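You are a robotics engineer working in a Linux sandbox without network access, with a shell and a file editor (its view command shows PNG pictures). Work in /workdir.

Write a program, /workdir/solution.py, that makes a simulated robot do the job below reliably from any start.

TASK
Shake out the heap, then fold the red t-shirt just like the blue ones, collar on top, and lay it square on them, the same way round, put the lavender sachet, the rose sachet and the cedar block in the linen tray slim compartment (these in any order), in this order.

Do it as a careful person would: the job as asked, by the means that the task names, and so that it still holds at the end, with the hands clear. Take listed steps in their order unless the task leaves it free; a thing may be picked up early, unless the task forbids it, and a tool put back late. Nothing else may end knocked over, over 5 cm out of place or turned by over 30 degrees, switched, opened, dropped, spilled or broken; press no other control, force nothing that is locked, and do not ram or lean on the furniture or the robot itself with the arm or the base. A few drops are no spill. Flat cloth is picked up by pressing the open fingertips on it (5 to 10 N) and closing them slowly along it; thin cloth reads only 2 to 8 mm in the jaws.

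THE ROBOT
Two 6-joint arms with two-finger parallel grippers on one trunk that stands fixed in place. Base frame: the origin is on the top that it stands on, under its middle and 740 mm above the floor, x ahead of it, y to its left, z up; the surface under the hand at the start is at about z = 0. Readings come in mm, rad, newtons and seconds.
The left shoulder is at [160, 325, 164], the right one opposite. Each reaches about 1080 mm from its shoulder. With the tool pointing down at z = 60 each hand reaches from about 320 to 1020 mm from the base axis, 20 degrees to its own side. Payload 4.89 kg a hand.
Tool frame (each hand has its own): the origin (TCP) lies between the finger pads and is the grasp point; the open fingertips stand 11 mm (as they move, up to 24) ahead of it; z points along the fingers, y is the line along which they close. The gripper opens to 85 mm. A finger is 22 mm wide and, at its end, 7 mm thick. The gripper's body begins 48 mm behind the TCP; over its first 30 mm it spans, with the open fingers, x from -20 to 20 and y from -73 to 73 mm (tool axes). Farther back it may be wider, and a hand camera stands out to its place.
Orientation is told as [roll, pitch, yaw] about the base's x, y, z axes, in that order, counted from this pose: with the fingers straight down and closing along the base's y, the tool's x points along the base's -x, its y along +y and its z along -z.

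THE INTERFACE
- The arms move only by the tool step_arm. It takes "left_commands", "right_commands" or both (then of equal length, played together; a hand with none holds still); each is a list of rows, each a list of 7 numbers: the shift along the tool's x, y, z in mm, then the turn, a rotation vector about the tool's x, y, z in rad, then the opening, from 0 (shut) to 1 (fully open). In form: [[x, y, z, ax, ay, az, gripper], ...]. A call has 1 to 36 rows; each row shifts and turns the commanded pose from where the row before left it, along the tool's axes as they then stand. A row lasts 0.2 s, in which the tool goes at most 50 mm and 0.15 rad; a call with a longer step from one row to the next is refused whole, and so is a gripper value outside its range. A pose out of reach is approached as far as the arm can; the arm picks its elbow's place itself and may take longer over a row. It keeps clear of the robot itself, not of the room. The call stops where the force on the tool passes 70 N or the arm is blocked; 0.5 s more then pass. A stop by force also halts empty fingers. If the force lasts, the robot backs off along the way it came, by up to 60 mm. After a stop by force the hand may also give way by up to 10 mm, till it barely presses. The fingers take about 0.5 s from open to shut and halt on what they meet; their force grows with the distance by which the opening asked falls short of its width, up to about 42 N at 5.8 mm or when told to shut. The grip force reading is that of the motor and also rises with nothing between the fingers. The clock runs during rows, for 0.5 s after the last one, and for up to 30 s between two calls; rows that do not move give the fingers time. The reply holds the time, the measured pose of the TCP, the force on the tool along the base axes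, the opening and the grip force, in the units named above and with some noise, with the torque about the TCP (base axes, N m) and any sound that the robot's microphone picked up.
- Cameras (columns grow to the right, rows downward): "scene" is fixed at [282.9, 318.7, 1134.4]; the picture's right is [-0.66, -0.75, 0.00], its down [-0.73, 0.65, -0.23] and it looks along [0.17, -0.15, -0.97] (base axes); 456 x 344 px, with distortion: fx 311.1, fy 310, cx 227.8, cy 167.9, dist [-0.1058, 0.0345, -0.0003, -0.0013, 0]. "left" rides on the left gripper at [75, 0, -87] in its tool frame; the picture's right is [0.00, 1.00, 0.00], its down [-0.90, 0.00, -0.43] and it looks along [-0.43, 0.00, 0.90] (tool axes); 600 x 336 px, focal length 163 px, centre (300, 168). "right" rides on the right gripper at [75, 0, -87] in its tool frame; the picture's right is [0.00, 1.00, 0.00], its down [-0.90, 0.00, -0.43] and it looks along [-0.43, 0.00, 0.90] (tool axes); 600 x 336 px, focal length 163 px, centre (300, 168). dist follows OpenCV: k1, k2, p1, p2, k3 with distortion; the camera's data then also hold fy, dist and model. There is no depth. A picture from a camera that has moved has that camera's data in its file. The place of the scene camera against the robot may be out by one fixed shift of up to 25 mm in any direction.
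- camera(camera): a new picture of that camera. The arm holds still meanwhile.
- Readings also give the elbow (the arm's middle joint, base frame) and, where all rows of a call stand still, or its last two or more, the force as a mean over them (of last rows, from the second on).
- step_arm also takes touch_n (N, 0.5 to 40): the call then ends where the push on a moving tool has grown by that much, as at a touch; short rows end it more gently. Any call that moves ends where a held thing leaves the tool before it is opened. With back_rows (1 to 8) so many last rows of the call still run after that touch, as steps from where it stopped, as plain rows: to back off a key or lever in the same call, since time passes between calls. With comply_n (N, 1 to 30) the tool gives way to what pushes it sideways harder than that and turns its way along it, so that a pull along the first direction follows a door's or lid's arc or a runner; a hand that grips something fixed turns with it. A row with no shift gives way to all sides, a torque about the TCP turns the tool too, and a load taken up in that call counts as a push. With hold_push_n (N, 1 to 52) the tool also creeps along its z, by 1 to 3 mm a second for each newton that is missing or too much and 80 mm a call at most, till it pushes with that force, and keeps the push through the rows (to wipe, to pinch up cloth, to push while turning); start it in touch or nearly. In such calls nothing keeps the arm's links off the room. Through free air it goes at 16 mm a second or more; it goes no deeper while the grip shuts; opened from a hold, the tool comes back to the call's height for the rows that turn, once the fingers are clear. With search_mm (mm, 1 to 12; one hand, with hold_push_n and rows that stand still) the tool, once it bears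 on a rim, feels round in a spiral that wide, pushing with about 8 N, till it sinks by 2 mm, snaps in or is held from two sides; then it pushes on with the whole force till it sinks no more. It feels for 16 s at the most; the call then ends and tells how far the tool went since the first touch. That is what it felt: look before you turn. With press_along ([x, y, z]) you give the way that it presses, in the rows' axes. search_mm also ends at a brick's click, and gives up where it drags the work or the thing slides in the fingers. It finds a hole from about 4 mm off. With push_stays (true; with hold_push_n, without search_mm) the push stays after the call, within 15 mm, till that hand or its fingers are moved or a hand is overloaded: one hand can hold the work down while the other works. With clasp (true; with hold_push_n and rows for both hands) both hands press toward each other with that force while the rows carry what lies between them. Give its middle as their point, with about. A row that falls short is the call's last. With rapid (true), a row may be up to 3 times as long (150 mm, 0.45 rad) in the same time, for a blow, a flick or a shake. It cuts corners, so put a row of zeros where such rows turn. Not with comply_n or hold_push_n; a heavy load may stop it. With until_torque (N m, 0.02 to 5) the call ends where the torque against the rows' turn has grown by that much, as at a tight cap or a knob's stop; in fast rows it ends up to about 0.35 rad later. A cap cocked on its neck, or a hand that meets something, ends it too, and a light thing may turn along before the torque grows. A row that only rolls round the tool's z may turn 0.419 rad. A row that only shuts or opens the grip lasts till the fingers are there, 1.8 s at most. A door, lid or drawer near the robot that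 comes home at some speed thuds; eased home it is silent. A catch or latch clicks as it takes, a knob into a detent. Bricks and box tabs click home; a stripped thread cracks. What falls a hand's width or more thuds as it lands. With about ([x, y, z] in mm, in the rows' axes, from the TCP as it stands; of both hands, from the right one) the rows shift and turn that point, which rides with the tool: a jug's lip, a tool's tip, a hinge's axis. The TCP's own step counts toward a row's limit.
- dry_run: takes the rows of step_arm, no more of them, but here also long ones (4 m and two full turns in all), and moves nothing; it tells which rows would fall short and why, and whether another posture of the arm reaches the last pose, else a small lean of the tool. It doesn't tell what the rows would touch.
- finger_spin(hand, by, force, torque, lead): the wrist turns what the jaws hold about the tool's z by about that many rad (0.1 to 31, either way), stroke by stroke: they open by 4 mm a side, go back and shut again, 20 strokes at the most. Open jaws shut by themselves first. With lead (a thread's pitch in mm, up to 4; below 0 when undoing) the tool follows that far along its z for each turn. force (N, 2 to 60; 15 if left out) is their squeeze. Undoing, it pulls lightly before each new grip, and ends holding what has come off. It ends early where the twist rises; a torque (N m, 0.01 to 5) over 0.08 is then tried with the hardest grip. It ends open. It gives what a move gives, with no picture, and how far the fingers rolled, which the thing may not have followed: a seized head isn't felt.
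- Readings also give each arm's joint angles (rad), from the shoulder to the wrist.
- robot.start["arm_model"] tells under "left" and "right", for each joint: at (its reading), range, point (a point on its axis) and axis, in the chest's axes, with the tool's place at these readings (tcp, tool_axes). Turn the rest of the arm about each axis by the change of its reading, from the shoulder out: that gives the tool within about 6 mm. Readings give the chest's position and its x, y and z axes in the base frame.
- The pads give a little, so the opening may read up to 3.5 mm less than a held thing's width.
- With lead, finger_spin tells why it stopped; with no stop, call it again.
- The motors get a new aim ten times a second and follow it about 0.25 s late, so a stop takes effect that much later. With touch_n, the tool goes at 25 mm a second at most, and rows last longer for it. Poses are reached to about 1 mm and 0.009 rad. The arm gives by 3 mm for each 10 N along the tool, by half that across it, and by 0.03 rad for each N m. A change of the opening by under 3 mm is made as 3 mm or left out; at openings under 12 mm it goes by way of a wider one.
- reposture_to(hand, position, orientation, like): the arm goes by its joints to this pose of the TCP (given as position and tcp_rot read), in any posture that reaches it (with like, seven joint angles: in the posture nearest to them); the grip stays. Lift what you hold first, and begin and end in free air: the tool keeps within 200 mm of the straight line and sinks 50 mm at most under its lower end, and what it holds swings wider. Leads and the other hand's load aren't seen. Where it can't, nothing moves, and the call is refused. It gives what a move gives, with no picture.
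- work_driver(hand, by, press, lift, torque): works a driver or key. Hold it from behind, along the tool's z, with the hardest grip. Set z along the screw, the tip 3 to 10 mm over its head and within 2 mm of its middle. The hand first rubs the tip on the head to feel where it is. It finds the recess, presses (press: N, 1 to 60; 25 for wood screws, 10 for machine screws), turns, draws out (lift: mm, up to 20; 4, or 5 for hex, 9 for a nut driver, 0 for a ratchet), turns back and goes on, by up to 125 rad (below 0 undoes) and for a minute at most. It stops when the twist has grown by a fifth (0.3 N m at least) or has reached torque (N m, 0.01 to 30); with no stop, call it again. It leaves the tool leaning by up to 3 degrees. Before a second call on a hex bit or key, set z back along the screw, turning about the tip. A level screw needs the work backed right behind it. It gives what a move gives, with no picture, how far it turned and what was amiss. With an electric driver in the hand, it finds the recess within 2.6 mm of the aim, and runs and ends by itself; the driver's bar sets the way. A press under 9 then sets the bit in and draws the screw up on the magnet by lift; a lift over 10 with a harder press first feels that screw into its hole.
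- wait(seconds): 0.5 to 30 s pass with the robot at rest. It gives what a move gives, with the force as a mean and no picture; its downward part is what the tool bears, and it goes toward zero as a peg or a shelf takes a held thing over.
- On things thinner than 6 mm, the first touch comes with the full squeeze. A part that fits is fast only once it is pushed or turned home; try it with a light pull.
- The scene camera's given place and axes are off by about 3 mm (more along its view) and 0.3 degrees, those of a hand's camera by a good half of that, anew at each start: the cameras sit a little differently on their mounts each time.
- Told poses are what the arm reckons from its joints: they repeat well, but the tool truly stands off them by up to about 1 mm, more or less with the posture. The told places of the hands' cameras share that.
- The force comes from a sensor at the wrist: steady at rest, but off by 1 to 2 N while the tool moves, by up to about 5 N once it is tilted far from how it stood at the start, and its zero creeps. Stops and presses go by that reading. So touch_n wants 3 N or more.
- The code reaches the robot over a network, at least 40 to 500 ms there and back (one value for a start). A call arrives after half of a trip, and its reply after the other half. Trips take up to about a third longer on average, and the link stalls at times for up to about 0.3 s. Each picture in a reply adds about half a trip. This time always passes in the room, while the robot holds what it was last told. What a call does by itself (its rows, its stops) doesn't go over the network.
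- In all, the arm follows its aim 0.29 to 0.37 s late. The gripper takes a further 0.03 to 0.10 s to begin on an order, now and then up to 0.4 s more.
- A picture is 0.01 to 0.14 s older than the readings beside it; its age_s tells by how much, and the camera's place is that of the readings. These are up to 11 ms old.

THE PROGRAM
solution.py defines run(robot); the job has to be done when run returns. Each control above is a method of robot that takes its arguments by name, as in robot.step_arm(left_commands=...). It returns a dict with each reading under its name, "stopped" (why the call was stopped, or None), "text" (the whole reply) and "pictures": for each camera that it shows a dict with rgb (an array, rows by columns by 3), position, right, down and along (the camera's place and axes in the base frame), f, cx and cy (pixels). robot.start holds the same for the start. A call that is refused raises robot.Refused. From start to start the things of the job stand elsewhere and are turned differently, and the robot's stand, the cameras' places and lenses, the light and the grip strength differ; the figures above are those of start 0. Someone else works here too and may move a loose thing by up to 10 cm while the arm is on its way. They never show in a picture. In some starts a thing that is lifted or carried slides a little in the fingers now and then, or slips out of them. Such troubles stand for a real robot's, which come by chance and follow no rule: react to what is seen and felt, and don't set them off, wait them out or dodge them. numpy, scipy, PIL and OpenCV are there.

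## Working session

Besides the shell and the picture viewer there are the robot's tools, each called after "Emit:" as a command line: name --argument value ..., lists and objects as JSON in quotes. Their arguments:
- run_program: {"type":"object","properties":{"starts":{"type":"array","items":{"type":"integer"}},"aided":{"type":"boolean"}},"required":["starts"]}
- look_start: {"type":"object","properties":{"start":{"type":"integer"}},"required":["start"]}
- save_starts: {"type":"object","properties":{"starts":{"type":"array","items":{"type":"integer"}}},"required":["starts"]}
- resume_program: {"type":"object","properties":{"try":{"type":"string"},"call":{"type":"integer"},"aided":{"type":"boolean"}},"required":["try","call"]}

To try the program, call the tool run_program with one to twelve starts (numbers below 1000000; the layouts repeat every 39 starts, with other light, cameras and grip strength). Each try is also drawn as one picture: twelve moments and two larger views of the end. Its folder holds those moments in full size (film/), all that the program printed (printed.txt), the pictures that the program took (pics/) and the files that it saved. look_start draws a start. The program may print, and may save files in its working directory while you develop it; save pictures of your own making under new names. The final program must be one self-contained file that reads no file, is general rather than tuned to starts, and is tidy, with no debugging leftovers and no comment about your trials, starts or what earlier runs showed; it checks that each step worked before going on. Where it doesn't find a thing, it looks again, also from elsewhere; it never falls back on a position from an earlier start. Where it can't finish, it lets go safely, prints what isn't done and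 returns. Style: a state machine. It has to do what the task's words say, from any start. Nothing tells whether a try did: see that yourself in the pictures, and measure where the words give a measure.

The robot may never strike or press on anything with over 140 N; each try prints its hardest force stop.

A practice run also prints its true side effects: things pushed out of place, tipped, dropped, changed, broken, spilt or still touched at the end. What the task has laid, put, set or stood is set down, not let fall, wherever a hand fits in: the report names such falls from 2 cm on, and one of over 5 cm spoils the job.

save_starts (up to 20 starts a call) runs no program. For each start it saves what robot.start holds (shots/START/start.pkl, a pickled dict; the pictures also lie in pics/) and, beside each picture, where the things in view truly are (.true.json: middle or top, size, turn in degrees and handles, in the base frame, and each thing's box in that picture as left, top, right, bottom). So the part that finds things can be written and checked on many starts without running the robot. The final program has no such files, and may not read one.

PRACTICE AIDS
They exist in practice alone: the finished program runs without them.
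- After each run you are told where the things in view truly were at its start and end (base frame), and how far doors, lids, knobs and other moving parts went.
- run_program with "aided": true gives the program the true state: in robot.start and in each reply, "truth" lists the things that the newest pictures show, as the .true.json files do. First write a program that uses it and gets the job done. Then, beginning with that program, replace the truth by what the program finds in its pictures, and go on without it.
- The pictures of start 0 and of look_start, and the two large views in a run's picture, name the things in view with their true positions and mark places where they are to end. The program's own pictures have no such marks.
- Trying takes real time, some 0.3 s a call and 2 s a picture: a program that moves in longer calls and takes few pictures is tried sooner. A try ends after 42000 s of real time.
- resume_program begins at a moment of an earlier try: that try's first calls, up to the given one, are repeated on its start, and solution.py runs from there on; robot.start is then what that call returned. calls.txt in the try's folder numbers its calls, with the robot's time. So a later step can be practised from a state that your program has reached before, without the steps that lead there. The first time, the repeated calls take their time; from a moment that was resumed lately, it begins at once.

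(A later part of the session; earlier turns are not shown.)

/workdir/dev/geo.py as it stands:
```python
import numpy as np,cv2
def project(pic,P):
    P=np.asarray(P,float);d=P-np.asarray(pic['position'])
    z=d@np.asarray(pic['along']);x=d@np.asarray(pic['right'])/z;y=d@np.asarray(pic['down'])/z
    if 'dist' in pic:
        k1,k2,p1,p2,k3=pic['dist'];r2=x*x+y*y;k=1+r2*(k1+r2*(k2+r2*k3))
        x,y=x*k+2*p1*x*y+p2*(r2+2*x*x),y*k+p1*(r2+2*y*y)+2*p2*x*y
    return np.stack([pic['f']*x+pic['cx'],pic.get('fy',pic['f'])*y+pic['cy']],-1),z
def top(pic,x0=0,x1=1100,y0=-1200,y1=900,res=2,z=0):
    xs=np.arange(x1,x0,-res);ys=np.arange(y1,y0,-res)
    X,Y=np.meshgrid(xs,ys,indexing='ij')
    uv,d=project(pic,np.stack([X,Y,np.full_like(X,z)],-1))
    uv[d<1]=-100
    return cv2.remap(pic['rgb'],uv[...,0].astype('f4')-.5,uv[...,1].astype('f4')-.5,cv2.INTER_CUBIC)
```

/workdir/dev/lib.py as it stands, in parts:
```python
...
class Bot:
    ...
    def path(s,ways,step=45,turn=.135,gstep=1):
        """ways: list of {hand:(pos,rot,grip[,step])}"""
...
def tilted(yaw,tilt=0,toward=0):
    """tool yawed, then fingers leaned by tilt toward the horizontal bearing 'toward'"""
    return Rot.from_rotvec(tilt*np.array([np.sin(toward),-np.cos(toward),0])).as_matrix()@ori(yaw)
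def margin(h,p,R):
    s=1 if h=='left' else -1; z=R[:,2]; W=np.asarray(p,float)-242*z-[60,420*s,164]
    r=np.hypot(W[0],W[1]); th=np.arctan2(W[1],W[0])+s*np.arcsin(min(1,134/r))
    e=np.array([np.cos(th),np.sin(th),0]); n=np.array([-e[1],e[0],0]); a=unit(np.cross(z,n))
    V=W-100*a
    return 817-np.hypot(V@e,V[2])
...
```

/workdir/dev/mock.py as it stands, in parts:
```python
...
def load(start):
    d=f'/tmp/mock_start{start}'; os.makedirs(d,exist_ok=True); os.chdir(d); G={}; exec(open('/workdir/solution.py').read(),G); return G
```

Emit:
run_program --starts '[3,33,37,20,30,23,14,15,8,6,24,19]' --aided true

```text
start 3: the program ran to its end; ended at 38 s after 32 calls; force stops 0; side effects: none; picture: runs/009_start3/film.png
truly, at the start (base frame, mm): red t-shirt middle [282.0, 271.0, 32.0], its own corners (two of the hem, then the upper outer ends) [[353.0, 308.0, 1.0], [290.0, 271.0, 1.0], [197.0, 341.0, 1.0], [364.0, 223.0, 1.0]], the middle of its top edge [196.0, 258.0, 5.0], 21% lying open; lavender sachet middle [730.0, 452.0, 10.0], turned 128.0 degrees; linen tray slim compartment top [601.0, 543.0, 6.0], turned 85.0 degrees; rose sachet middle [720.0, 593.0, 10.0], turned -55.0 degrees; cedar block middle [759.0, 713.0, 10.0], turned -169.0 degrees; folded blue t-shirt middle [423.0, 554.0, 37.0], turned 86.0 degrees; folded blue t-shirt middle [425.0, 566.0, 16.0], turned 83.0 degrees; linen tray middle [463.0, 555.0, 11.0], turned 85.0 degrees
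truly, at the end (base frame, mm): red t-shirt middle [282.0, 271.0, 32.0], its own corners (two of the hem, then the upper outer ends) [[353.0, 308.0, 1.0], [290.0, 271.0, 1.0], [197.0, 341.0, 1.0], [364.0, 223.0, 1.0]], the middle of its top edge [196.0, 258.0, 5.0], 21% lying open; lavender sachet middle [730.0, 452.0, 10.0], turned 128.0 degrees; linen tray slim compartment top [601.0, 543.0, 6.0], turned 85.0 degrees; rose sachet middle [720.0, 593.0, 10.0], turned -55.0 degrees; cedar block middle [759.0, 713.0, 10.0], turned -169.0 degrees; linen tray middle [463.0, 555.0, 11.0], turned 85.0 degrees; folded blue t-shirt middle [423.0, 554.0, 37.0], turned 86.0 degrees; folded blue t-shirt middle [425.0, 566.0, 16.0], turned 83.0 degrees

start 33: the program ran to its end; ended at 31 s after 20 calls; force stops 0; side effects: none; picture: runs/009_start33/film.png
truly, at the start (base frame, mm): red t-shirt middle [392.0, 63.0, 32.0], its own corners (two of the hem, then the upper outer ends) [[470.0, 76.0, 1.0], [399.0, 61.0, 1.0], [333.0, 157.0, 1.0], [454.0, -8.0, 1.0]], the middle of its top edge [306.0, 78.0, 5.0], 21% lying open; lavender sachet middle [885.0, 315.0, 10.0], turned 136.0 degrees; linen tray slim compartment top [765.0, 431.0, 6.0], turned 81.0 degrees; rose sachet middle [877.0, 442.0, 10.0], turned -176.0 degrees; cedar block middle [921.0, 582.0, 10.0], turned -53.0 degrees; folded blue t-shirt middle [588.0, 455.0, 37.0], turned 82.0 degrees; folded blue t-shirt middle [591.0, 469.0, 16.0], turned 79.0 degrees; linen tray middle [628.0, 454.0, 11.0], turned 81.0 degrees
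truly, at the end (base frame, mm): red t-shirt middle [392.0, 63.0, 32.0], its own corners (two of the hem, then the upper outer ends) [[470.0, 76.0, 1.0], [399.0, 61.0, 1.0], [333.0, 157.0, 1.0], [454.0, -8.0, 1.0]], the middle of its top edge [306.0, 78.0, 5.0], 21% lying open; lavender sachet middle [885.0, 315.0, 10.0], turned 136.0 degrees; linen tray slim compartment top [765.0, 431.0, 6.0], turned 81.0 degrees; rose sachet middle [877.0, 442.0, 10.0], turned -176.0 degrees; cedar block middle [921.0, 582.0, 10.0], turned -53.0 degrees; linen tray middle [628.0, 454.0, 11.0], turned 81.0 degrees; folded blue t-shirt middle [588.0, 455.0, 37.0], turned 82.0 degrees; folded blue t-shirt middle [591.0, 469.0, 16.0], turned 79.0 degrees

start 37: the program ran to its end; ended at 34 s after 20 calls; force stops 0; side effects: none; picture: runs/009_start37/film.png
truly, at the start (base frame, mm): red t-shirt middle [425.0, 117.0, 32.0], its own corners (two of the hem, then the upper outer ends) [[503.0, 132.0, 1.0], [432.0, 115.0, 1.0], [363.0, 209.0, 1.0], [490.0, 48.0, 1.0]], the middle of its top edge [339.0, 129.0, 5.0], 20% lying open; lavender sachet middle [824.0, 425.0, 10.0], turned 112.0 degrees; linen tray slim compartment top [698.0, 488.0, 6.0], turned 107.0 degrees; rose sachet middle [863.0, 540.0, 10.0], turned 71.0 degrees; cedar block middle [852.0, 628.0, 10.0], turned 0.0 degrees; folded blue t-shirt middle [529.0, 432.0, 37.0], turned 108.0 degrees; folded blue t-shirt middle [526.0, 437.0, 16.0], turned 105.0 degrees; linen tray middle [565.0, 448.0, 11.0], turned 107.0 degrees
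truly, at the end (base frame, mm): red t-shirt middle [425.0, 117.0, 32.0], its own corners (two of the hem, then the upper outer ends) [[503.0, 132.0, 1.0], [432.0, 115.0, 1.0], [363.0, 209.0, 1.0], [490.0, 48.0, 1.0]], the middle of its top edge [339.0, 129.0, 5.0], 20% lying open; lavender sachet middle [824.0, 425.0, 10.0], turned 112.0 degrees; linen tray slim compartment top [698.0, 488.0, 6.0], turned 107.0 degrees; rose sachet middle [863.0, 540.0, 10.0], turned 71.0 degrees; cedar block middle [852.0, 628.0, 10.0], turned 0.0 degrees; linen tray middle [565.0, 448.0, 11.0], turned 107.0 degrees; folded blue t-shirt middle [529.0, 432.0, 37.0], turned 108.0 degrees; folded blue t-shirt middle [526.0, 437.0, 16.0], turned 105.0 degrees

start 20: the program ran to its end; ended at 30 s after 20 calls; force stops 0; side effects: none; picture: runs/009_start20/film.png
truly, at the start (base frame, mm): red t-shirt middle [451.0, -82.0, 32.0], its own corners (two of the hem, then the upper outer ends) [[527.0, -60.0, 1.0], [458.0, -84.0, 1.0], [381.0, 4.0, 1.0], [522.0, -145.0, 1.0]], the middle of its top edge [364.0, -78.0, 5.0], 20% lying open; lavender sachet middle [934.0, 157.0, 10.0], turned 82.0 degrees; linen tray slim compartment top [839.0, 263.0, 6.0], turned 90.0 degrees; rose sachet middle [934.0, 293.0, 10.0], turned 92.0 degrees; cedar block middle [932.0, 426.0, 10.0], turned 3.0 degrees; folded blue t-shirt middle [660.0, 259.0, 37.0], turned 91.0 degrees; folded blue t-shirt middle [661.0, 268.0, 16.0], turned 88.0 degrees; linen tray middle [700.0, 264.0, 11.0], turned 90.0 degrees
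truly, at the end (base frame, mm): red t-shirt middle [451.0, -82.0, 32.0], its own corners (two of the hem, then the upper outer ends) [[527.0, -60.0, 1.0], [458.0, -84.0, 1.0], [381.0, 4.0, 1.0], [522.0, -145.0, 1.0]], the middle of its top edge [364.0, -78.0, 5.0], 20% lying open; lavender sachet middle [934.0, 157.0, 10.0], turned 82.0 degrees; linen tray slim compartment top [839.0, 263.0, 6.0], turned 90.0 degrees; rose sachet middle [934.0, 293.0, 10.0], turned 92.0 degrees; cedar block middle [932.0, 426.0, 10.0], turned 3.0 degrees; linen tray middle [700.0, 264.0, 11.0], turned 90.0 degrees; folded blue t-shirt middle [660.0, 259.0, 37.0], turned 91.0 degrees; folded blue t-shirt middle [661.0, 268.0, 16.0], turned 88.0 degrees

start 30: the program ran to its end; ended at 27 s after 20 calls; force stops 0; side effects: none; picture: runs/009_start30/film.png
truly, at the start (base frame, mm): red t-shirt middle [231.0, -83.0, 32.0], its own corners (two of the hem, then the upper outer ends) [[310.0, -77.0, 1.0], [238.0, -87.0, 1.0], [179.0, 14.0, 1.0], [288.0, -159.0, 1.0]], the middle of its top edge [147.0, -63.0, 5.0], 21% lying open; lavender sachet middle [755.0, 165.0, 10.0], turned -97.0 degrees; linen tray slim compartment top [551.0, 241.0, 6.0], turned 85.0 degrees; rose sachet middle [702.0, 277.0, 10.0], turned -160.0 degrees; cedar block middle [660.0, 369.0, 10.0], turned 131.0 degrees; folded blue t-shirt middle [373.0, 251.0, 37.0], turned 86.0 degrees; linen tray middle [413.0, 253.0, 11.0], turned 85.0 degrees; folded blue t-shirt middle [375.0, 263.0, 16.0], turned 84.0 degrees
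truly, at the end (base frame, mm): red t-shirt middle [231.0, -83.0, 32.0], its own corners (two of the hem, then the upper outer ends) [[310.0, -77.0, 1.0], [238.0, -87.0, 1.0], [179.0, 14.0, 1.0], [288.0, -159.0, 1.0]], the middle of its top edge [147.0, -63.0, 5.0], 21% lying open; lavender sachet middle [755.0, 165.0, 10.0], turned -97.0 degrees; linen tray slim compartment top [551.0, 241.0, 6.0], turned 85.0 degrees; rose sachet middle [702.0, 277.0, 10.0], turned -160.0 degrees; cedar block middle [660.0, 369.0, 10.0], turned 131.0 degrees; linen tray middle [413.0, 253.0, 11.0], turned 85.0 degrees; folded blue t-shirt middle [373.0, 251.0, 37.0], turned 86.0 degrees; folded blue t-shirt middle [375.0, 263.0, 16.0], turned 84.0 degrees

start 23: the program ran to its end; ended at 35 s after 20 calls; force stops 0; side effects: none; picture: runs/009_start23/film.png
truly, at the start (base frame, mm): red t-shirt middle [511.0, 55.0, 32.0], its own corners (two of the hem, then the upper outer ends) [[585.0, 85.0, 1.0], [519.0, 54.0, 1.0], [432.0, 132.0, 1.0], [588.0, 0.0, 1.0]], the middle of its top edge [425.0, 49.0, 5.0], 21% lying open; lavender sachet middle [957.0, 271.0, 10.0], turned 138.0 degrees; linen tray slim compartment top [742.0, 396.0, 6.0], turned 105.0 degrees; rose sachet middle [915.0, 436.0, 10.0], turned 112.0 degrees; cedar block middle [896.0, 528.0, 10.0], turned 51.0 degrees; folded blue t-shirt middle [571.0, 346.0, 37.0], turned 106.0 degrees; folded blue t-shirt middle [569.0, 349.0, 16.0], turned 103.0 degrees; linen tray middle [607.0, 361.0, 11.0], turned 105.0 degrees
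truly, at the end (base frame, mm): red t-shirt middle [511.0, 55.0, 32.0], its own corners (two of the hem, then the upper outer ends) [[585.0, 85.0, 1.0], [519.0, 54.0, 1.0], [432.0, 132.0, 1.0], [588.0, 0.0, 1.0]], the middle of its top edge [425.0, 49.0, 5.0], 21% lying open; lavender sachet middle [957.0, 271.0, 10.0], turned 138.0 degrees; linen tray slim compartment top [742.0, 396.0, 6.0], turned 105.0 degrees; rose sachet middle [915.0, 436.0, 10.0], turned 112.0 degrees; cedar block middle [896.0, 528.0, 10.0], turned 51.0 degrees; linen tray middle [607.0, 361.0, 11.0], turned 105.0 degrees; folded blue t-shirt middle [571.0, 346.0, 37.0], turned 106.0 degrees; folded blue t-shirt middle [569.0, 349.0, 16.0], turned 103.0 degrees

start 14: the program ran to its end; ended at 31 s after 20 calls; force stops 0; side effects: none; picture: runs/009_start14/film.png
truly, at the start (base frame, mm): red t-shirt middle [424.0, 176.0, 32.0], its own corners (two of the hem, then the upper outer ends) [[498.0, 207.0, 1.0], [432.0, 175.0, 1.0], [345.0, 253.0, 1.0], [502.0, 122.0, 1.0]], the middle of its top edge [338.0, 170.0, 5.0], 20% lying open; lavender sachet middle [854.0, 359.0, 10.0], turned -144.0 degrees; linen tray slim compartment top [721.0, 382.0, 6.0], turned 73.0 degrees; rose sachet middle [867.0, 571.0, 10.0], turned 70.0 degrees; cedar block middle [825.0, 647.0, 10.0], turned -22.0 degrees; folded blue t-shirt middle [550.0, 430.0, 37.0], turned 74.0 degrees; folded blue t-shirt middle [554.0, 438.0, 16.0], turned 71.0 degrees; linen tray middle [589.0, 423.0, 11.0], turned 73.0 degrees
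truly, at the end (base frame, mm): red t-shirt middle [424.0, 176.0, 32.0], its own corners (two of the hem, then the upper outer ends) [[498.0, 207.0, 1.0], [432.0, 175.0, 1.0], [345.0, 253.0, 1.0], [502.0, 122.0, 1.0]], the middle of its top edge [338.0, 170.0, 5.0], 20% lying open; lavender sachet middle [854.0, 359.0, 10.0], turned -144.0 degrees; linen tray slim compartment top [721.0, 382.0, 6.0], turned 73.0 degrees; rose sachet middle [867.0, 571.0, 10.0], turned 70.0 degrees; cedar block middle [825.0, 647.0, 10.0], turned -22.0 degrees; linen tray middle [589.0, 423.0, 11.0], turned 73.0 degrees; folded blue t-shirt middle [550.0, 430.0, 37.0], turned 74.0 degrees; folded blue t-shirt middle [554.0, 438.0, 16.0], turned 71.0 degrees

start 15: the program ran to its end; ended at 28 s after 20 calls; force stops 0; side effects: none; picture: runs/009_start15/film.png
truly, at the start (base frame, mm): red t-shirt middle [317.0, -114.0, 32.0], its own corners (two of the hem, then the upper outer ends) [[387.0, -77.0, 1.0], [325.0, -114.0, 1.0], [231.0, -44.0, 1.0], [399.0, -161.0, 1.0]], the middle of its top edge [231.0, -128.0, 5.0], 20% lying open; lavender sachet middle [757.0, 210.0, 10.0], turned 95.0 degrees; linen tray slim compartment top [548.0, 289.0, 6.0], turned 108.0 degrees; rose sachet middle [670.0, 317.0, 10.0], turned 100.0 degrees; cedar block middle [741.0, 400.0, 10.0], turned 76.0 degrees; folded blue t-shirt middle [380.0, 229.0, 37.0], turned 109.0 degrees; linen tray middle [416.0, 246.0, 11.0], turned 108.0 degrees; folded blue t-shirt middle [378.0, 235.0, 16.0], turned 107.0 degrees
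truly, at the end (base frame, mm): red t-shirt middle [317.0, -114.0, 32.0], its own corners (two of the hem, then the upper outer ends) [[387.0, -77.0, 1.0], [325.0, -114.0, 1.0], [231.0, -44.0, 1.0], [399.0, -161.0, 1.0]], the middle of its top edge [231.0, -128.0, 5.0], 20% lying open; lavender sachet middle [757.0, 210.0, 10.0], turned 95.0 degrees; linen tray slim compartment top [548.0, 289.0, 6.0], turned 108.0 degrees; rose sachet middle [670.0, 317.0, 10.0], turned 100.0 degrees; cedar block middle [741.0, 400.0, 10.0], turned 76.0 degrees; linen tray middle [416.0, 246.0, 11.0], turned 108.0 degrees; folded blue t-shirt middle [380.0, 229.0, 37.0], turned 109.0 degrees; folded blue t-shirt middle [378.0, 235.0, 16.0], turned 107.0 degrees

start 8: the program ran to its end; ended at 30 s after 20 calls; force stops 0; side effects: none; picture: runs/009_start8/film.png
truly, at the start (base frame, mm): red t-shirt middle [331.0, -79.0, 32.0], its own corners (two of the hem, then the upper outer ends) [[411.0, -79.0, 1.0], [338.0, -83.0, 1.0], [288.0, 23.0, 1.0], [382.0, -159.0, 1.0]], the middle of its top edge [249.0, -51.0, 5.0], 21% lying open; lavender sachet middle [709.0, 188.0, 10.0], turned 112.0 degrees; linen tray slim compartment top [561.0, 221.0, 6.0], turned 72.0 degrees; rose sachet middle [691.0, 332.0, 10.0], turned 7.0 degrees; cedar block middle [713.0, 427.0, 10.0], turned 114.0 degrees; folded blue t-shirt middle [390.0, 273.0, 37.0], turned 73.0 degrees; folded blue t-shirt middle [395.0, 279.0, 16.0], turned 70.0 degrees; linen tray middle [429.0, 265.0, 11.0], turned 72.0 degrees
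truly, at the end (base frame, mm): red t-shirt middle [331.0, -79.0, 32.0], its own corners (two of the hem, then the upper outer ends) [[411.0, -79.0, 1.0], [338.0, -83.0, 1.0], [288.0, 23.0, 1.0], [382.0, -159.0, 1.0]], the middle of its top edge [249.0, -51.0, 5.0], 21% lying open; lavender sachet middle [709.0, 188.0, 10.0], turned 112.0 degrees; linen tray slim compartment top [561.0, 221.0, 6.0], turned 72.0 degrees; rose sachet middle [691.0, 332.0, 10.0], turned 7.0 degrees; cedar block middle [713.0, 427.0, 10.0], turned 114.0 degrees; linen tray middle [429.0, 265.0, 11.0], turned 72.0 degrees; folded blue t-shirt middle [390.0, 273.0, 37.0], turned 73.0 degrees; folded blue t-shirt middle [395.0, 279.0, 16.0], turned 70.0 degrees

start 6: the program ran to its end; ended at 33 s after 20 calls; force stops 0; side effects: none; picture: runs/009_start6/film.png
truly, at the start (base frame, mm): red t-shirt middle [415.0, -9.0, 32.0], its own corners (two of the hem, then the upper outer ends) [[493.0, 3.0, 1.0], [422.0, -11.0, 1.0], [357.0, 85.0, 1.0], [477.0, -80.0, 1.0]], the middle of its top edge [329.0, 6.0, 5.0], 20% lying open; lavender sachet middle [871.0, 287.0, 10.0], turned 71.0 degrees; linen tray slim compartment top [774.0, 307.0, 6.0], turned 86.0 degrees; rose sachet middle [873.0, 402.0, 10.0], turned -8.0 degrees; cedar block middle [793.0, 531.0, 10.0], turned -10.0 degrees; folded blue t-shirt middle [596.0, 313.0, 37.0], turned 88.0 degrees; folded blue t-shirt middle [597.0, 324.0, 16.0], turned 85.0 degrees; linen tray middle [635.0, 315.0, 11.0], turned 86.0 degrees
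truly, at the end (base frame, mm): red t-shirt middle [415.0, -9.0, 32.0], its own corners (two of the hem, then the upper outer ends) [[493.0, 3.0, 1.0], [422.0, -11.0, 1.0], [357.0, 85.0, 1.0], [477.0, -80.0, 1.0]], the middle of its top edge [329.0, 6.0, 5.0], 20% lying open; lavender sachet middle [871.0, 287.0, 10.0], turned 71.0 degrees; linen tray slim compartment top [774.0, 307.0, 6.0], turned 86.0 degrees; rose sachet middle [873.0, 402.0, 10.0], turned -8.0 degrees; cedar block middle [793.0, 531.0, 10.0], turned -10.0 degrees; linen tray middle [635.0, 315.0, 11.0], turned 86.0 degrees; folded blue t-shirt middle [596.0, 313.0, 37.0], turned 88.0 degrees; folded blue t-shirt middle [597.0, 324.0, 16.0], turned 85.0 degrees

start 24: the program ran to its end; ended at 29 s after 20 calls; force stops 0; side effects: none; picture: runs/009_start24/film.png
truly, at the start (base frame, mm): red t-shirt middle [400.0, -2.0, 32.0], its own corners (two of the hem, then the upper outer ends) [[477.0, -20.0, 1.0], [405.0, -7.0, 1.0], [379.0, 106.0, 1.0], [431.0, -91.0, 1.0]], the middle of its top edge [325.0, 43.0, 5.0], 21% lying open; lavender sachet middle [872.0, 262.0, 10.0], turned 97.0 degrees; linen tray slim compartment top [721.0, 409.0, 6.0], turned 103.0 degrees; rose sachet middle [848.0, 396.0, 10.0], turned 79.0 degrees; cedar block middle [849.0, 497.0, 10.0], turned -163.0 degrees; folded blue t-shirt middle [549.0, 363.0, 37.0], turned 104.0 degrees; folded blue t-shirt middle [546.0, 365.0, 16.0], turned 102.0 degrees; linen tray middle [586.0, 377.0, 11.0], turned 103.0 degrees
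truly, at the end (base frame, mm): red t-shirt middle [400.0, -2.0, 32.0], its own corners (two of the hem, then the upper outer ends) [[477.0, -20.0, 1.0], [405.0, -7.0, 1.0], [379.0, 106.0, 1.0], [431.0, -91.0, 1.0]], the middle of its top edge [325.0, 43.0, 5.0], 21% lying open; lavender sachet middle [872.0, 262.0, 10.0], turned 97.0 degrees; linen tray slim compartment top [721.0, 409.0, 6.0], turned 103.0 degrees; rose sachet middle [848.0, 396.0, 10.0], turned 79.0 degrees; cedar block middle [849.0, 497.0, 10.0], turned -163.0 degrees; linen tray middle [586.0, 377.0, 11.0], turned 103.0 degrees; folded blue t-shirt middle [549.0, 363.0, 37.0], turned 104.0 degrees; folded blue t-shirt middle [546.0, 365.0, 16.0], turned 102.0 degrees

start 19: the program ran to its end; ended at 36 s after 20 calls; force stops 0; side effects: none; picture: runs/009_start19/film.png
truly, at the start (base frame, mm): red t-shirt middle [236.0, -51.0, 32.0], its own corners (two of the hem, then the upper outer ends) [[315.0, -55.0, 1.0], [242.0, -55.0, 1.0], [198.0, 53.0, 1.0], [282.0, -133.0, 1.0]], the middle of its top edge [155.0, -19.0, 5.0], 21% lying open; lavender sachet middle [763.0, 156.0, 10.0], turned 141.0 degrees; linen tray slim compartment top [643.0, 321.0, 6.0], turned 95.0 degrees; rose sachet middle [754.0, 279.0, 10.0], turned 112.0 degrees; cedar block middle [762.0, 410.0, 10.0], turned 62.0 degrees; folded blue t-shirt middle [466.0, 299.0, 37.0], turned 97.0 degrees; linen tray middle [504.0, 308.0, 11.0], turned 95.0 degrees; folded blue t-shirt middle [464.0, 303.0, 16.0], turned 94.0 degrees
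truly, at the end (base frame, mm): red t-shirt middle [236.0, -51.0, 32.0], its own corners (two of the hem, then the upper outer ends) [[315.0, -55.0, 1.0], [242.0, -55.0, 1.0], [198.0, 53.0, 1.0], [282.0, -133.0, 1.0]], the middle of its top edge [155.0, -19.0, 5.0], 21% lying open; lavender sachet middle [763.0, 156.0, 10.0], turned 141.0 degrees; linen tray slim compartment top [643.0, 321.0, 6.0], turned 95.0 degrees; rose sachet middle [754.0, 279.0, 10.0], turned 112.0 degrees; cedar block middle [762.0, 410.0, 10.0], turned 62.0 degrees; linen tray middle [504.0, 308.0, 11.0], turned 95.0 degrees; folded blue t-shirt middle [466.0, 299.0, 37.0], turned 97.0 degrees; folded blue t-shirt middle [464.0, 303.0, 16.0], turned 94.0 degrees
```

```bash
cd /workdir; grep -v '^left_\|^right_\|^chest\|^time\|\[\]$' runs/009_start3/log.txt | cut -c1-260; for s in 33 37 20 30 23 14 15 8 6 24 19; do echo = $s; grep -v '^left\|^right\|^chest\|^time\|\[\]$\|every row' runs/009_start$s/log.txt | cut -c1-260; done; python3 - <<'E'
import pickle,cv2,numpy as np,json
print(json.dumps(pickle.load(open('/workdir/runs/009_start3/tray_left.pkl','rb'))['truth'])[:2500])
rows=[]
for s in(3,33,15,6):
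    L=lambda n:pickle.load(open(f'/workdir/runs/009_start{s}/{n}.pkl','rb'))['pic']['rgb'][...,::-1]
    rows.append(np.hstack([L('survey_left'),L('tray_left'),L('item2_left')]))
cv2.imwrite('/workdir/dev/v.png',np.vstack(rows))
E
```

```text
heap 0 0 left: row 2, 3 (row 2: the arm would meet the robot's body; short by 18.0 mm and 0.0 rad; no clear posture reaches the last pose from here; it does with the tool turned by [-0.087, 0.524, 0.0] rad about the base axes)
heap 1.6 0 left: row 2, 3 (row 2: the arm would meet the robot's body; short by 31.0 mm and 0.0 rad; no clear posture reaches the last pose from here; it does with the tool turned by [0.262, 0.052, 0.0] rad about the base axes)
heap -1.6 0 left: row 2, 3 (row 2: the arm would meet the robot's body; short by 31.0 mm and 0.0 rad; no clear posture reaches the last pose from here; it does with the tool turned by [-0.087, 0.524, 0.0] rad about the base axes)
heap 3.1 0 left: row 2, 3 (row 2: the arm would meet the robot's body; short by 18.0 mm and 0.0 rad; no clear posture reaches the last pose from here; it does with the tool turned by [0.297, 0.419, 0.0] rad about the base axes)
heap 1.6 0.3 left: row 3 (row 3: the arm would meet the robot's body; short by 160.0 mm and 0.0 rad; no clear posture reaches the last pose from here; it does with the tool turned by [0.035, -0.262, -0.052] rad about the base axes)
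heap -1.6 0.3 left: row 3 (row 3: the arm would meet the robot's body; short by 160.0 mm and 0.0 rad; no clear posture reaches the last pose from here; it does with the tool turned by [-0.209, 0.14, 0.07] rad about the base axes)
heap 1.6 0.5 every row is in reach
heap -1.6 0.5 every row is in reach
heap 0 0.25 left: row 3 (row 3: the arm would meet the robot's body; short by 90.0 mm and 0.0 rad; no clear posture reaches the last pose from here; it does with the tool turned by [-0.035, 0.262, 0.035] rad about the base axes)
heap 0 0.5 every row is in reach
right 0 right: row 2, 3 (row 2: the arm would meet the other arm; short by 81.0 mm and 0.0 rad; no clear posture reaches the last pose from here; it does with the tool turned by [0.0, 0.524, 0.0] rad about the base axes)
right 1.5707963267948966 right: row 2, 3 (row 2: the arm would meet the other arm; short by 103.0 mm and 0.0 rad; no clear posture reaches the last pose from here; it does with the tool turned by [0.0, 0.262, 0.0] rad about the base axes)
right -1.5707963267948966 right: row 2, 3 (row 2: the arm would meet the other arm; short by 103.0 mm and 0.0 rad; no clear posture reaches the last pose from here; it does with the tool turned by [0.0, 0.262, 0.0] rad about the base axes)
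tilt 0.55
left joints allow a turn about the tool's z of: [0.698, -5.236]
right joints allow a turn about the tool's z of: [3.491, -2.443]
= 33
tilt 0.55
= 37
tilt 0.8500000000000001
= 20
items t 9.7 ['left hand out of reach, approached as far as the arm can: row 10 (row 10: joint 3 at its end (1 is at the shoulder); short by 17.0 mm and 0.087 rad)']
lavender sachet t 11.4 ['left hand out of reach, approached as far as the arm can: row 3 (row 3: joint 3 at its end (1 is at the shoulder); short by 10.0 mm and 0.017 rad)']
tilt 0.25
= 30
tilt 0
= 23
lavender sachet t 13.5 ['left hand out of reach, approached as far as the arm can: row 8 (row 8: joint 3 at its end (1 is at the shoulder); short by 9.0 mm and 0.035 rad)']
tilt 0.55
= 14
tilt 0.30000000000000004
= 15
tilt 0
= 8
tilt 0
= 6
tilt 0.15000000000000002
= 24
tilt 0.45
= 19
tilt 0
[{"name": "red t-shirt", "centre": [282.0, 271.0, 32.0], "corners": [[173.0, 271.0, 2.0], [387.0, 209.0, 3.0], [395.0, 266.0, 4.0], [190.0, 360.0, 8.0]], "top_z": 111.0, "own_corners": [[353.0, 308.0, 1.0], [290.0, 271.0, 1.0], [197.0, 341.0, 1.0], [364.0, 223.0, 1.0]], "lies_open": 0.21, "neck": [196.0, 258.0, 5.0]}, {"name": "lavender sachet", "centre": [730.0, 452.0, 10.0], "size": [54.0, 44.0, 19.0], "yaw": 128.0, "tilt": 0, "foot_top_z": [0.0, 19.0]}, {"name": "linen tray slim compartment", "top": [601.0, 543.0, 6.0], "size": [240.0, 66.0], "yaw": 85.0}, {"name": "rose sachet", "centre": [720.0, 593.0, 10.0], "size": [54.0, 44.0, 19.0], "yaw": -55.0, "tilt": 0, "foot_top_z": [0.0, 19.0]}, {"name": "cedar block", "centre": [759.0, 713.0, 10.0], "size": [48.0, 30.0, 20.0], "yaw": -169.0, "tilt": 0, "foot_top_z": [0.0, 20.0]}, {"name": "folded blue t-shirt", "centre": [423.0, 554.0, 37.0], "size": [189.0, 229.0, 21.0], "yaw": 86.0, "tilt":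 0, "foot_top_z": [27.0, 48.0]}, {"name": "folded blue t-shirt", "centre": [425.0, 566.0, 16.0], "size": [189.0, 229.0, 21.0], "yaw": 83.0, "tilt": 0, "foot_top_z": [4.0, 28.0]}, {"name": "linen tray", "centre": [463.0, 555.0, 11.0], "size": [260.0, 360.0, 22.0], "yaw": 85.0, "tilt": 0, "foot_top_z": [0.0, 22.0]}]
```

View /workdir/dev/v.png

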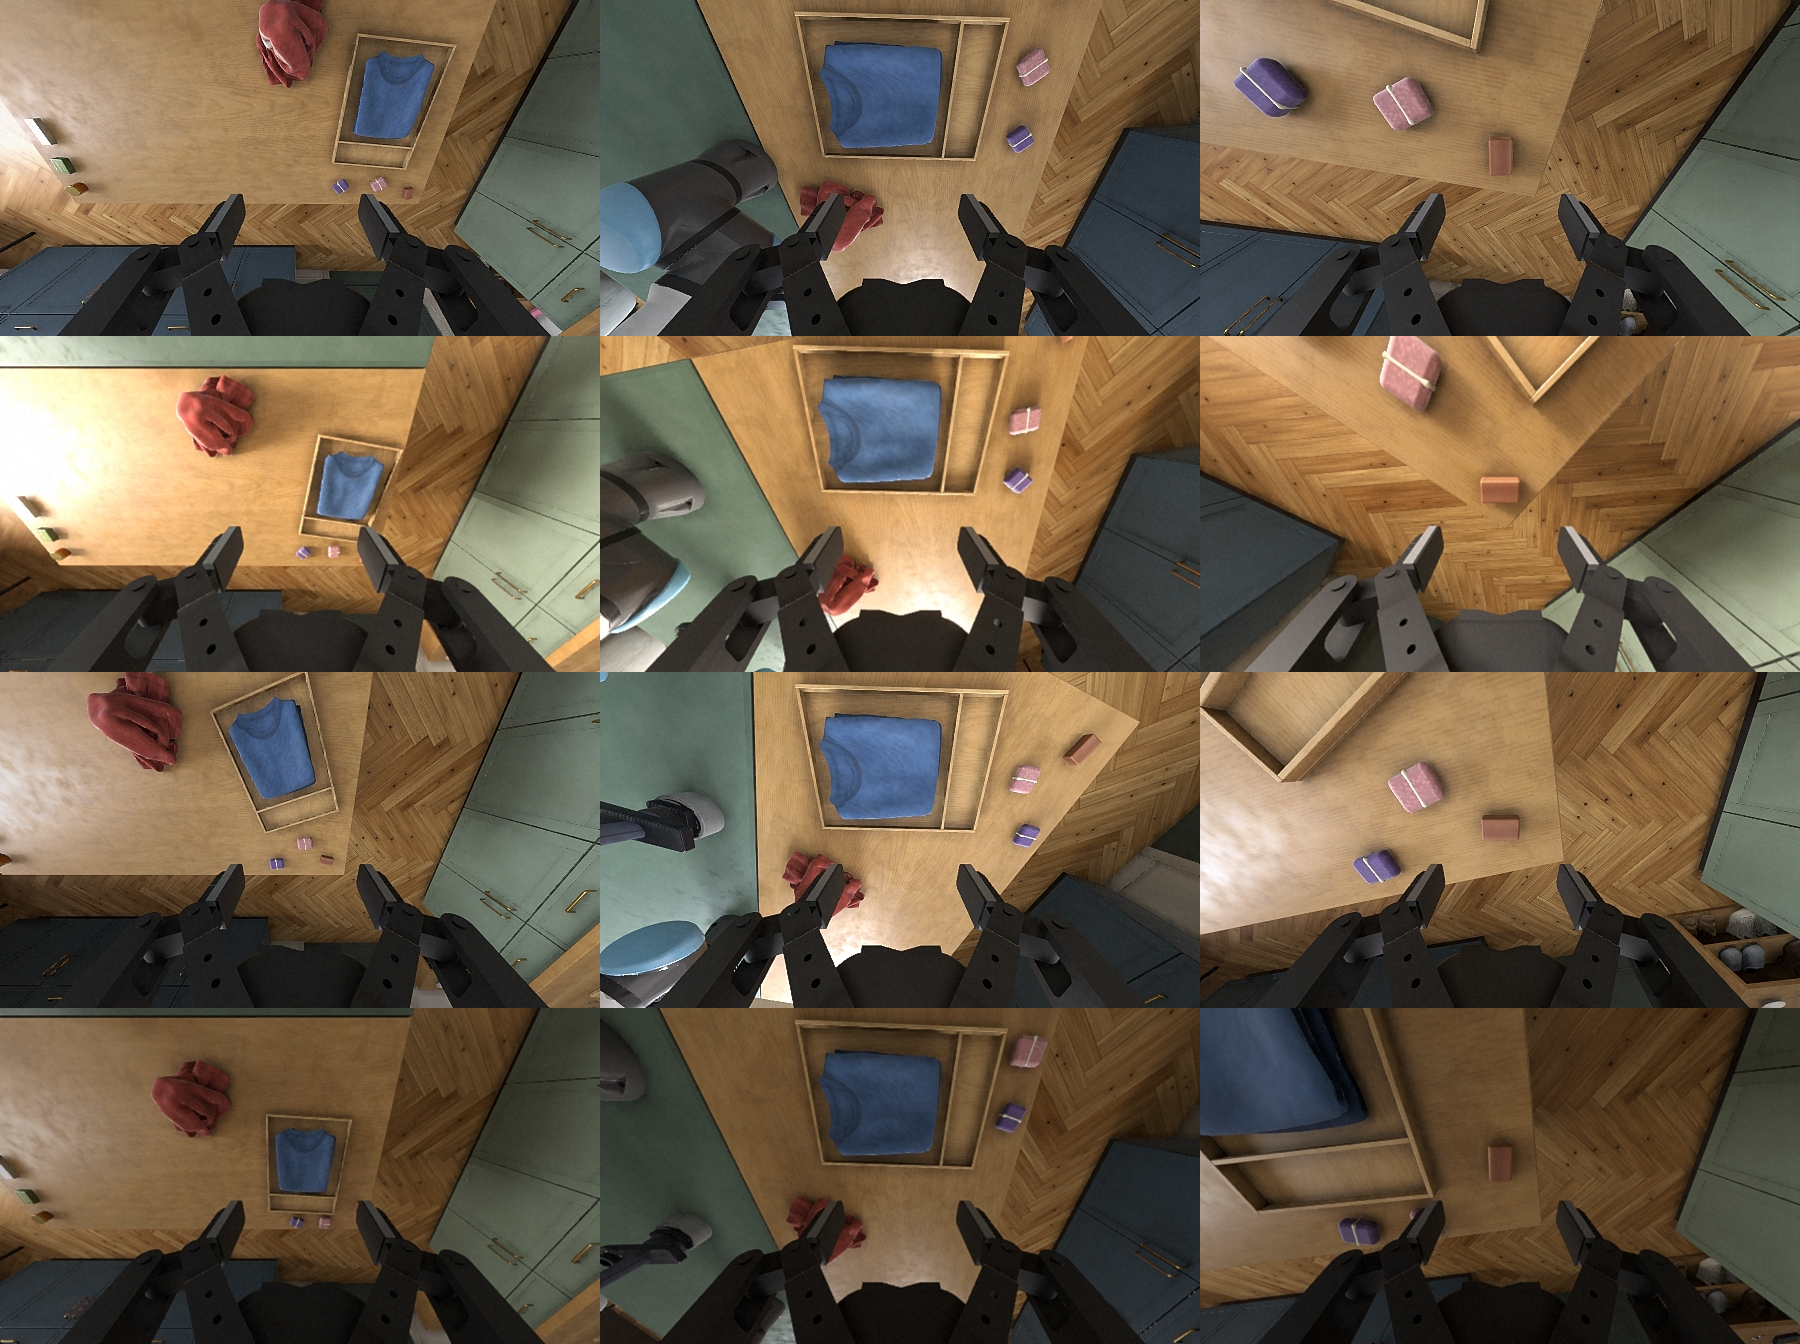

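```bash
cd /workdir; cat > /tmp/c.py <<'E'
import sys,pickle,glob;sys.path.insert(0,'/workdir/dev')
from geo import *
import collections
S=collections.defaultdict(list)
def samp(pic,c,z,r=10,yaw=0):
    g=np.array([(a,b) for a in np.linspace(-r,r,9) for b in np.linspace(-r,r,9)])
    uv,d=project(pic,np.c_[g+c[:2],np.full(len(g),z)])
    if (d<10).any() or uv[:,0].min()<2 or uv[:,0].max()>597 or uv[:,1].min()<2 or uv[:,1].max()>180: return None
    return np.median(pic['rgb'][uv[:,1].astype(int),uv[:,0].astype(int)],0).astype(float)
fs=glob.glob('runs/009*/*.pkl')+glob.glob('runs/008*/8pile*.pkl')
D=[pickle.load(open(f,'rb')) for f in fs]
import json
for s in range(40):
    st=pickle.load(open(f'shots/{s}/start.pkl','rb'))
    for h in('left','right'): D.append(dict(pic=st['pictures'][h],truth=json.load(open(f'shots/{s}/pics/000_scene.true.json'))['things']))
f=lambda c:np.array([(c[0]-2*c[1]+c[2])/(c.sum()+30),(c[0]-c[2])/(c.sum()+30),c.sum()/3])
for d in D:
    T={t['name']:t for t in d['truth']}
    if 'linen tray slim compartment' not in T: continue
    tb=samp(d['pic'],np.array(T['linen tray slim compartment']['top']),6,15)
    if tb is not None: S['slot'].append(f(tb))
    tr=T.get('linen tray')
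    tb=None
    if tr:
        a=np.radians(tr['yaw']-90);tb=samp(d['pic'],np.array(tr['centre'][:2])+[100*np.cos(a)+175*np.sin(a),100*np.sin(a)-175*np.cos(a)],0,15)
        if tb is not None: S['table'].append(f(tb))
    for n,z in(('lavender sachet',19),('rose sachet',19),('cedar block',20),('folded blue t-shirt',48)):
        if n in T:
            c=samp(d['pic'],np.array(T[n]['centre']),z,12 if 'sach' in n else 8)
            if c is not None:
                S[n].append(f(c))
                if tb is not None: S[n+' rel'].append(f(c)-f(tb))
for k,v in sorted(S.items()):
    v=np.array(v);print(k,len(v),*[np.round(np.percentile(v[:,i],[0,5,50,95,100]),2).tolist() for i in range(3)])
E
python3 /tmp/c.py; python3 - <<'E'
import cv2,numpy as np
im=cv2.imread('/workdir/runs/008_start20/2hem.png'); col=im[:,330:340].mean(1)
for r in range(378,402): print(1100-2*r,col[r].round(),end='; ')
import sys;sys.path.insert(0,'/workdir/dev')
from lib import *
print()
for yc in(-140,-210):
  for x,z in((815,440),(800,440),(800,470),(785,400)):
    print(yc,x,z,[ (t,round(margin('left',np.array([x,yc+140,z])-24*tilted(-np.pi/2,t)[:,2],tilted(-np.pi/2,t)))) for t in(.8,1,1.2,1.4)])
E
```

```text
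cedar block 63 [0.05, 0.06, 0.08, 0.09, 0.09] [0.11, 0.15, 0.22, 0.27, 0.29] [60.0, 70.53, 102.0, 136.5, 185.67]
cedar block rel 26 [0.08, 0.08, 0.1, 0.11, 0.11] [-0.0, 0.0, 0.04, 0.11, 0.13] [-98.33, -89.92, -49.5, -31.08, -27.0]
folded blue t-shirt 110 [-0.05, 0.01, 0.03, 0.06, 0.23] [-0.24, -0.21, -0.17, -0.13, 0.32] [62.33, 73.58, 103.33, 137.18, 172.33]
folded blue t-shirt rel 64 [0.03, 0.03, 0.05, 0.08, 0.09] [-0.4, -0.39, -0.37, -0.31, -0.28] [-90.67, -64.23, -37.67, -21.48, -17.33]
lavender sachet 58 [0.12, 0.13, 0.17, 0.19, 0.2] [-0.13, -0.12, -0.08, -0.02, -0.01] [68.0, 74.77, 118.33, 148.45, 171.67]
lavender sachet rel 26 [-0.08, 0.15, 0.18, 0.2, 0.21] [-0.36, -0.29, -0.27, -0.22, -0.19] [-71.33, -44.58, -29.0, 5.5, 34.33]
rose sachet 60 [0.06, 0.08, 0.1, 0.11, 0.12] [0.04, 0.05, 0.09, 0.15, 0.16] [93.67, 98.43, 159.5, 198.15, 219.67]
rose sachet rel 20 [0.1, 0.1, 0.12, 0.13, 0.13] [-0.1, -0.1, -0.09, -0.05, -0.02] [-43.33, -12.93, 4.17, 16.85, 20.33]
slot 112 [-0.05, -0.04, -0.03, -0.01, -0.0] [0.1, 0.13, 0.18, 0.22, 0.23] [89.0, 102.55, 147.5, 194.45, 218.0]
table 93 [-0.06, -0.04, -0.02, -0.0, 0.23] [0.09, 0.12, 0.19, 0.24, 0.28] [87.33, 98.27, 145.33, 189.2, 200.33]
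344 [ 73. 112. 146.]; 342 [ 66. 101. 131.]; 340 [44. 68. 88.]; 338 [45. 68. 89.]; 336 [16. 24. 30.]; 334 [0. 0. 0.]; 332 [0. 0. 0.]; 330 [0. 0. 0.]; 328 [0. 0. 0.]; 326 [0. 0. 0.]; 324 [0. 0. 0.]; 322 [0. 0. 0.]; 320 [0. 0. 0.]; 318 [0. 0. 0.]; 316 [0. 0. 0.]; 314 [0. 0. 0.]; 312 [0. 0. 0.]; 310 [0. 0. 0.]; 308 [0. 0. 0.]; 306 [0. 0. 0.]; 304 [0. 0. 0.]; 302 [0. 0. 0.]; 300 [0. 0. 0.]; 298 [0. 0. 0.]; 
-140 815 440 [(0.8, 85), (1, 123), (1.2, 151), (1.4, 163)]
-140 800 440 [(0.8, 95), (1, 134), (1.2, 161), (1.4, 174)]
-140 800 470 [(0.8, 79), (1, 119), (1.2, 148), (1.4, 163)]
-140 785 400 [(0.8, 127), (1, 164), (1.2, 188), (1.4, 198)]
-210 815 440 [(0.8, 48), (1, 84), (1.2, 108), (1.4, 119)]
-210 800 440 [(0.8, 57), (1, 94), (1.2, 119), (1.4, 129)]
-210 800 470 [(0.8, 41), (1, 79), (1.2, 106), (1.4, 119)]
-210 785 400 [(0.8, 87), (1, 122), (1.2, 144), (1.4, 151)]
```

```bash
cd /workdir; cat > /tmp/h.py <<'E'
import sys,pickle;sys.path.insert(0,'/workdir/dev')
from geo import *
im=cv2.imread('/workdir/runs/008_start20/2hem.png'); col=im[:,615:625].mean(1)
for r in range(380,396): print(1100-2*r,col[r].round().astype(int).tolist(),end='; ')
out=[]
for s in(3,33,6):
  row=[]
  for n,z in(('tray',22),('slot',22),('tray',48)):
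    d=pickle.load(open(f'/workdir/runs/009_start{s}/{n}_left.pkl','rb'));T=pickle.load(open(f'/workdir/runs/009_start{s}/tray_left.pkl','rb'))['truth']
    t=[t for t in T if t['name']=='linen tray'][0] if z==22 else [t for t in T if t['name']=='folded blue t-shirt' and t['centre'][2]>30][0]
    a=np.radians(t['yaw']-90);u=np.array([np.cos(a),np.sin(a)]);nn=np.array([-u[1],u[0]]);c=np.array(t['centre'][:2])
    U,V=np.meshgrid(np.arange(-200,200,.8),np.arange(160,-160,-.8));Q=c+U[...,None]*u+V[...,None]*nn
    uv,_=project(d['pic'],np.dstack([Q,np.full_like(U,z)]));im=cv2.remap(d['pic']['rgb'],uv[...,0].astype('f4')-.5,uv[...,1].astype('f4')-.5,cv2.INTER_CUBIC)
    px=lambda u,v:(int((u+200)/.8),int((160-v)/.8))
    if z==48: cv2.rectangle(im,px(-114.5,94.5),px(114.5,-94.5),(255,255,0),1)
    else:
        g=im.mean(2)
        if s==6: print('\n',n,[(round(U[0,i]),round(g[100:300,i].mean())) for i in range(362,486,3)],[(round(V[i,0]),round(g[i,390:450].mean())) for i in list(range(30,60,2))+list(range(340,372,2))])
        for q in((106,120),(172,120),(106,-120),(172,-120)): cv2.circle(im,px(*q),2,(255,0,0),-1)
    row.append(im)
  out.append(np.hstack(row))
cv2.imwrite('/workdir/dev/v.png',np.vstack(out)[...,::-1])
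E
python3 /tmp/h.py
```

```text
340 [100, 149, 185]; 338 [101, 149, 186]; 336 [101, 148, 185]; 334 [96, 145, 182]; 332 [94, 144, 181]; 330 [94, 143, 179]; 328 [92, 140, 176]; 326 [96, 141, 177]; 324 [97, 138, 171]; 322 [80, 113, 137]; 320 [48, 70, 83]; 318 [42, 56, 56]; 316 [71, 80, 69]; 314 [93, 101, 85]; 312 [99, 107, 88]; 310 [99, 107, 87]; 
 tray [(90, 42), (92, 38), (94, 34), (97, 76), (99, 105), (102, 95), (104, 73), (106, 74), (109, 77), (111, 79), (114, 82), (116, 85), (118, 87), (121, 89), (123, 90), (126, 92), (128, 92), (130, 92), (133, 93), (135, 93), (138, 92), (140, 92), (142, 91), (145, 88), (147, 85), (150, 82), (152, 79), (154, 74), (157, 68), (159, 63), (162, 59), (164, 56), (166, 52), (169, 50), (171, 65), (174, 104), (176, 105), (178, 74), (181, 63), (183, 66), (186, 67), (188, 68)] [(136, 57), (134, 55), (133, 51), (131, 49), (130, 79), (128, 99), (126, 101), (125, 119), (123, 91), (122, 92), (120, 79), (118, 58), (117, 61), (115, 63), (114, 63), (-112, 50), (-114, 49), (-115, 43), (-117, 31), (-118, 26), (-120, 38), (-122, 69), (-123, 102), (-125, 118), (-126, 118), (-128, 100), (-130, 79), (-131, 75), (-133, 76), (-134, 77), (-136, 78)]

 slot [(90, 48), (92, 44), (94, 38), (97, 62), (99, 118), (102, 116), (104, 84), (106, 75), (109, 80), (111, 82), (114, 86), (116, 91), (118, 94), (121, 96), (123, 98), (126, 99), (128, 100), (130, 100), (133, 101), (135, 102), (138, 102), (140, 101), (142, 101), (145, 99), (147, 97), (150, 95), (152, 92), (154, 87), (157, 81), (159, 75), (162, 69), (164, 66), (166, 62), (169, 57), (171, 64), (174, 107), (176, 120), (178, 95), (181, 66), (183, 69), (186, 73), (188, 74)] [(136, 59), (134, 56), (133, 60), (131, 84), (130, 107), (128, 115), (126, 123), (125, 114), (123, 110), (122, 112), (120, 94), (118, 70), (117, 66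), (115, 70), (114, 73), (-112, 48), (-114, 45), (-115, 40), (-117, 34), (-118, 39), (-120, 75), (-122, 116), (-123, 126), (-125, 125), (-126, 102), (-128, 83), (-130, 84), (-131, 87), (-133, 88), (-134, 89), (-136, 91)]
```

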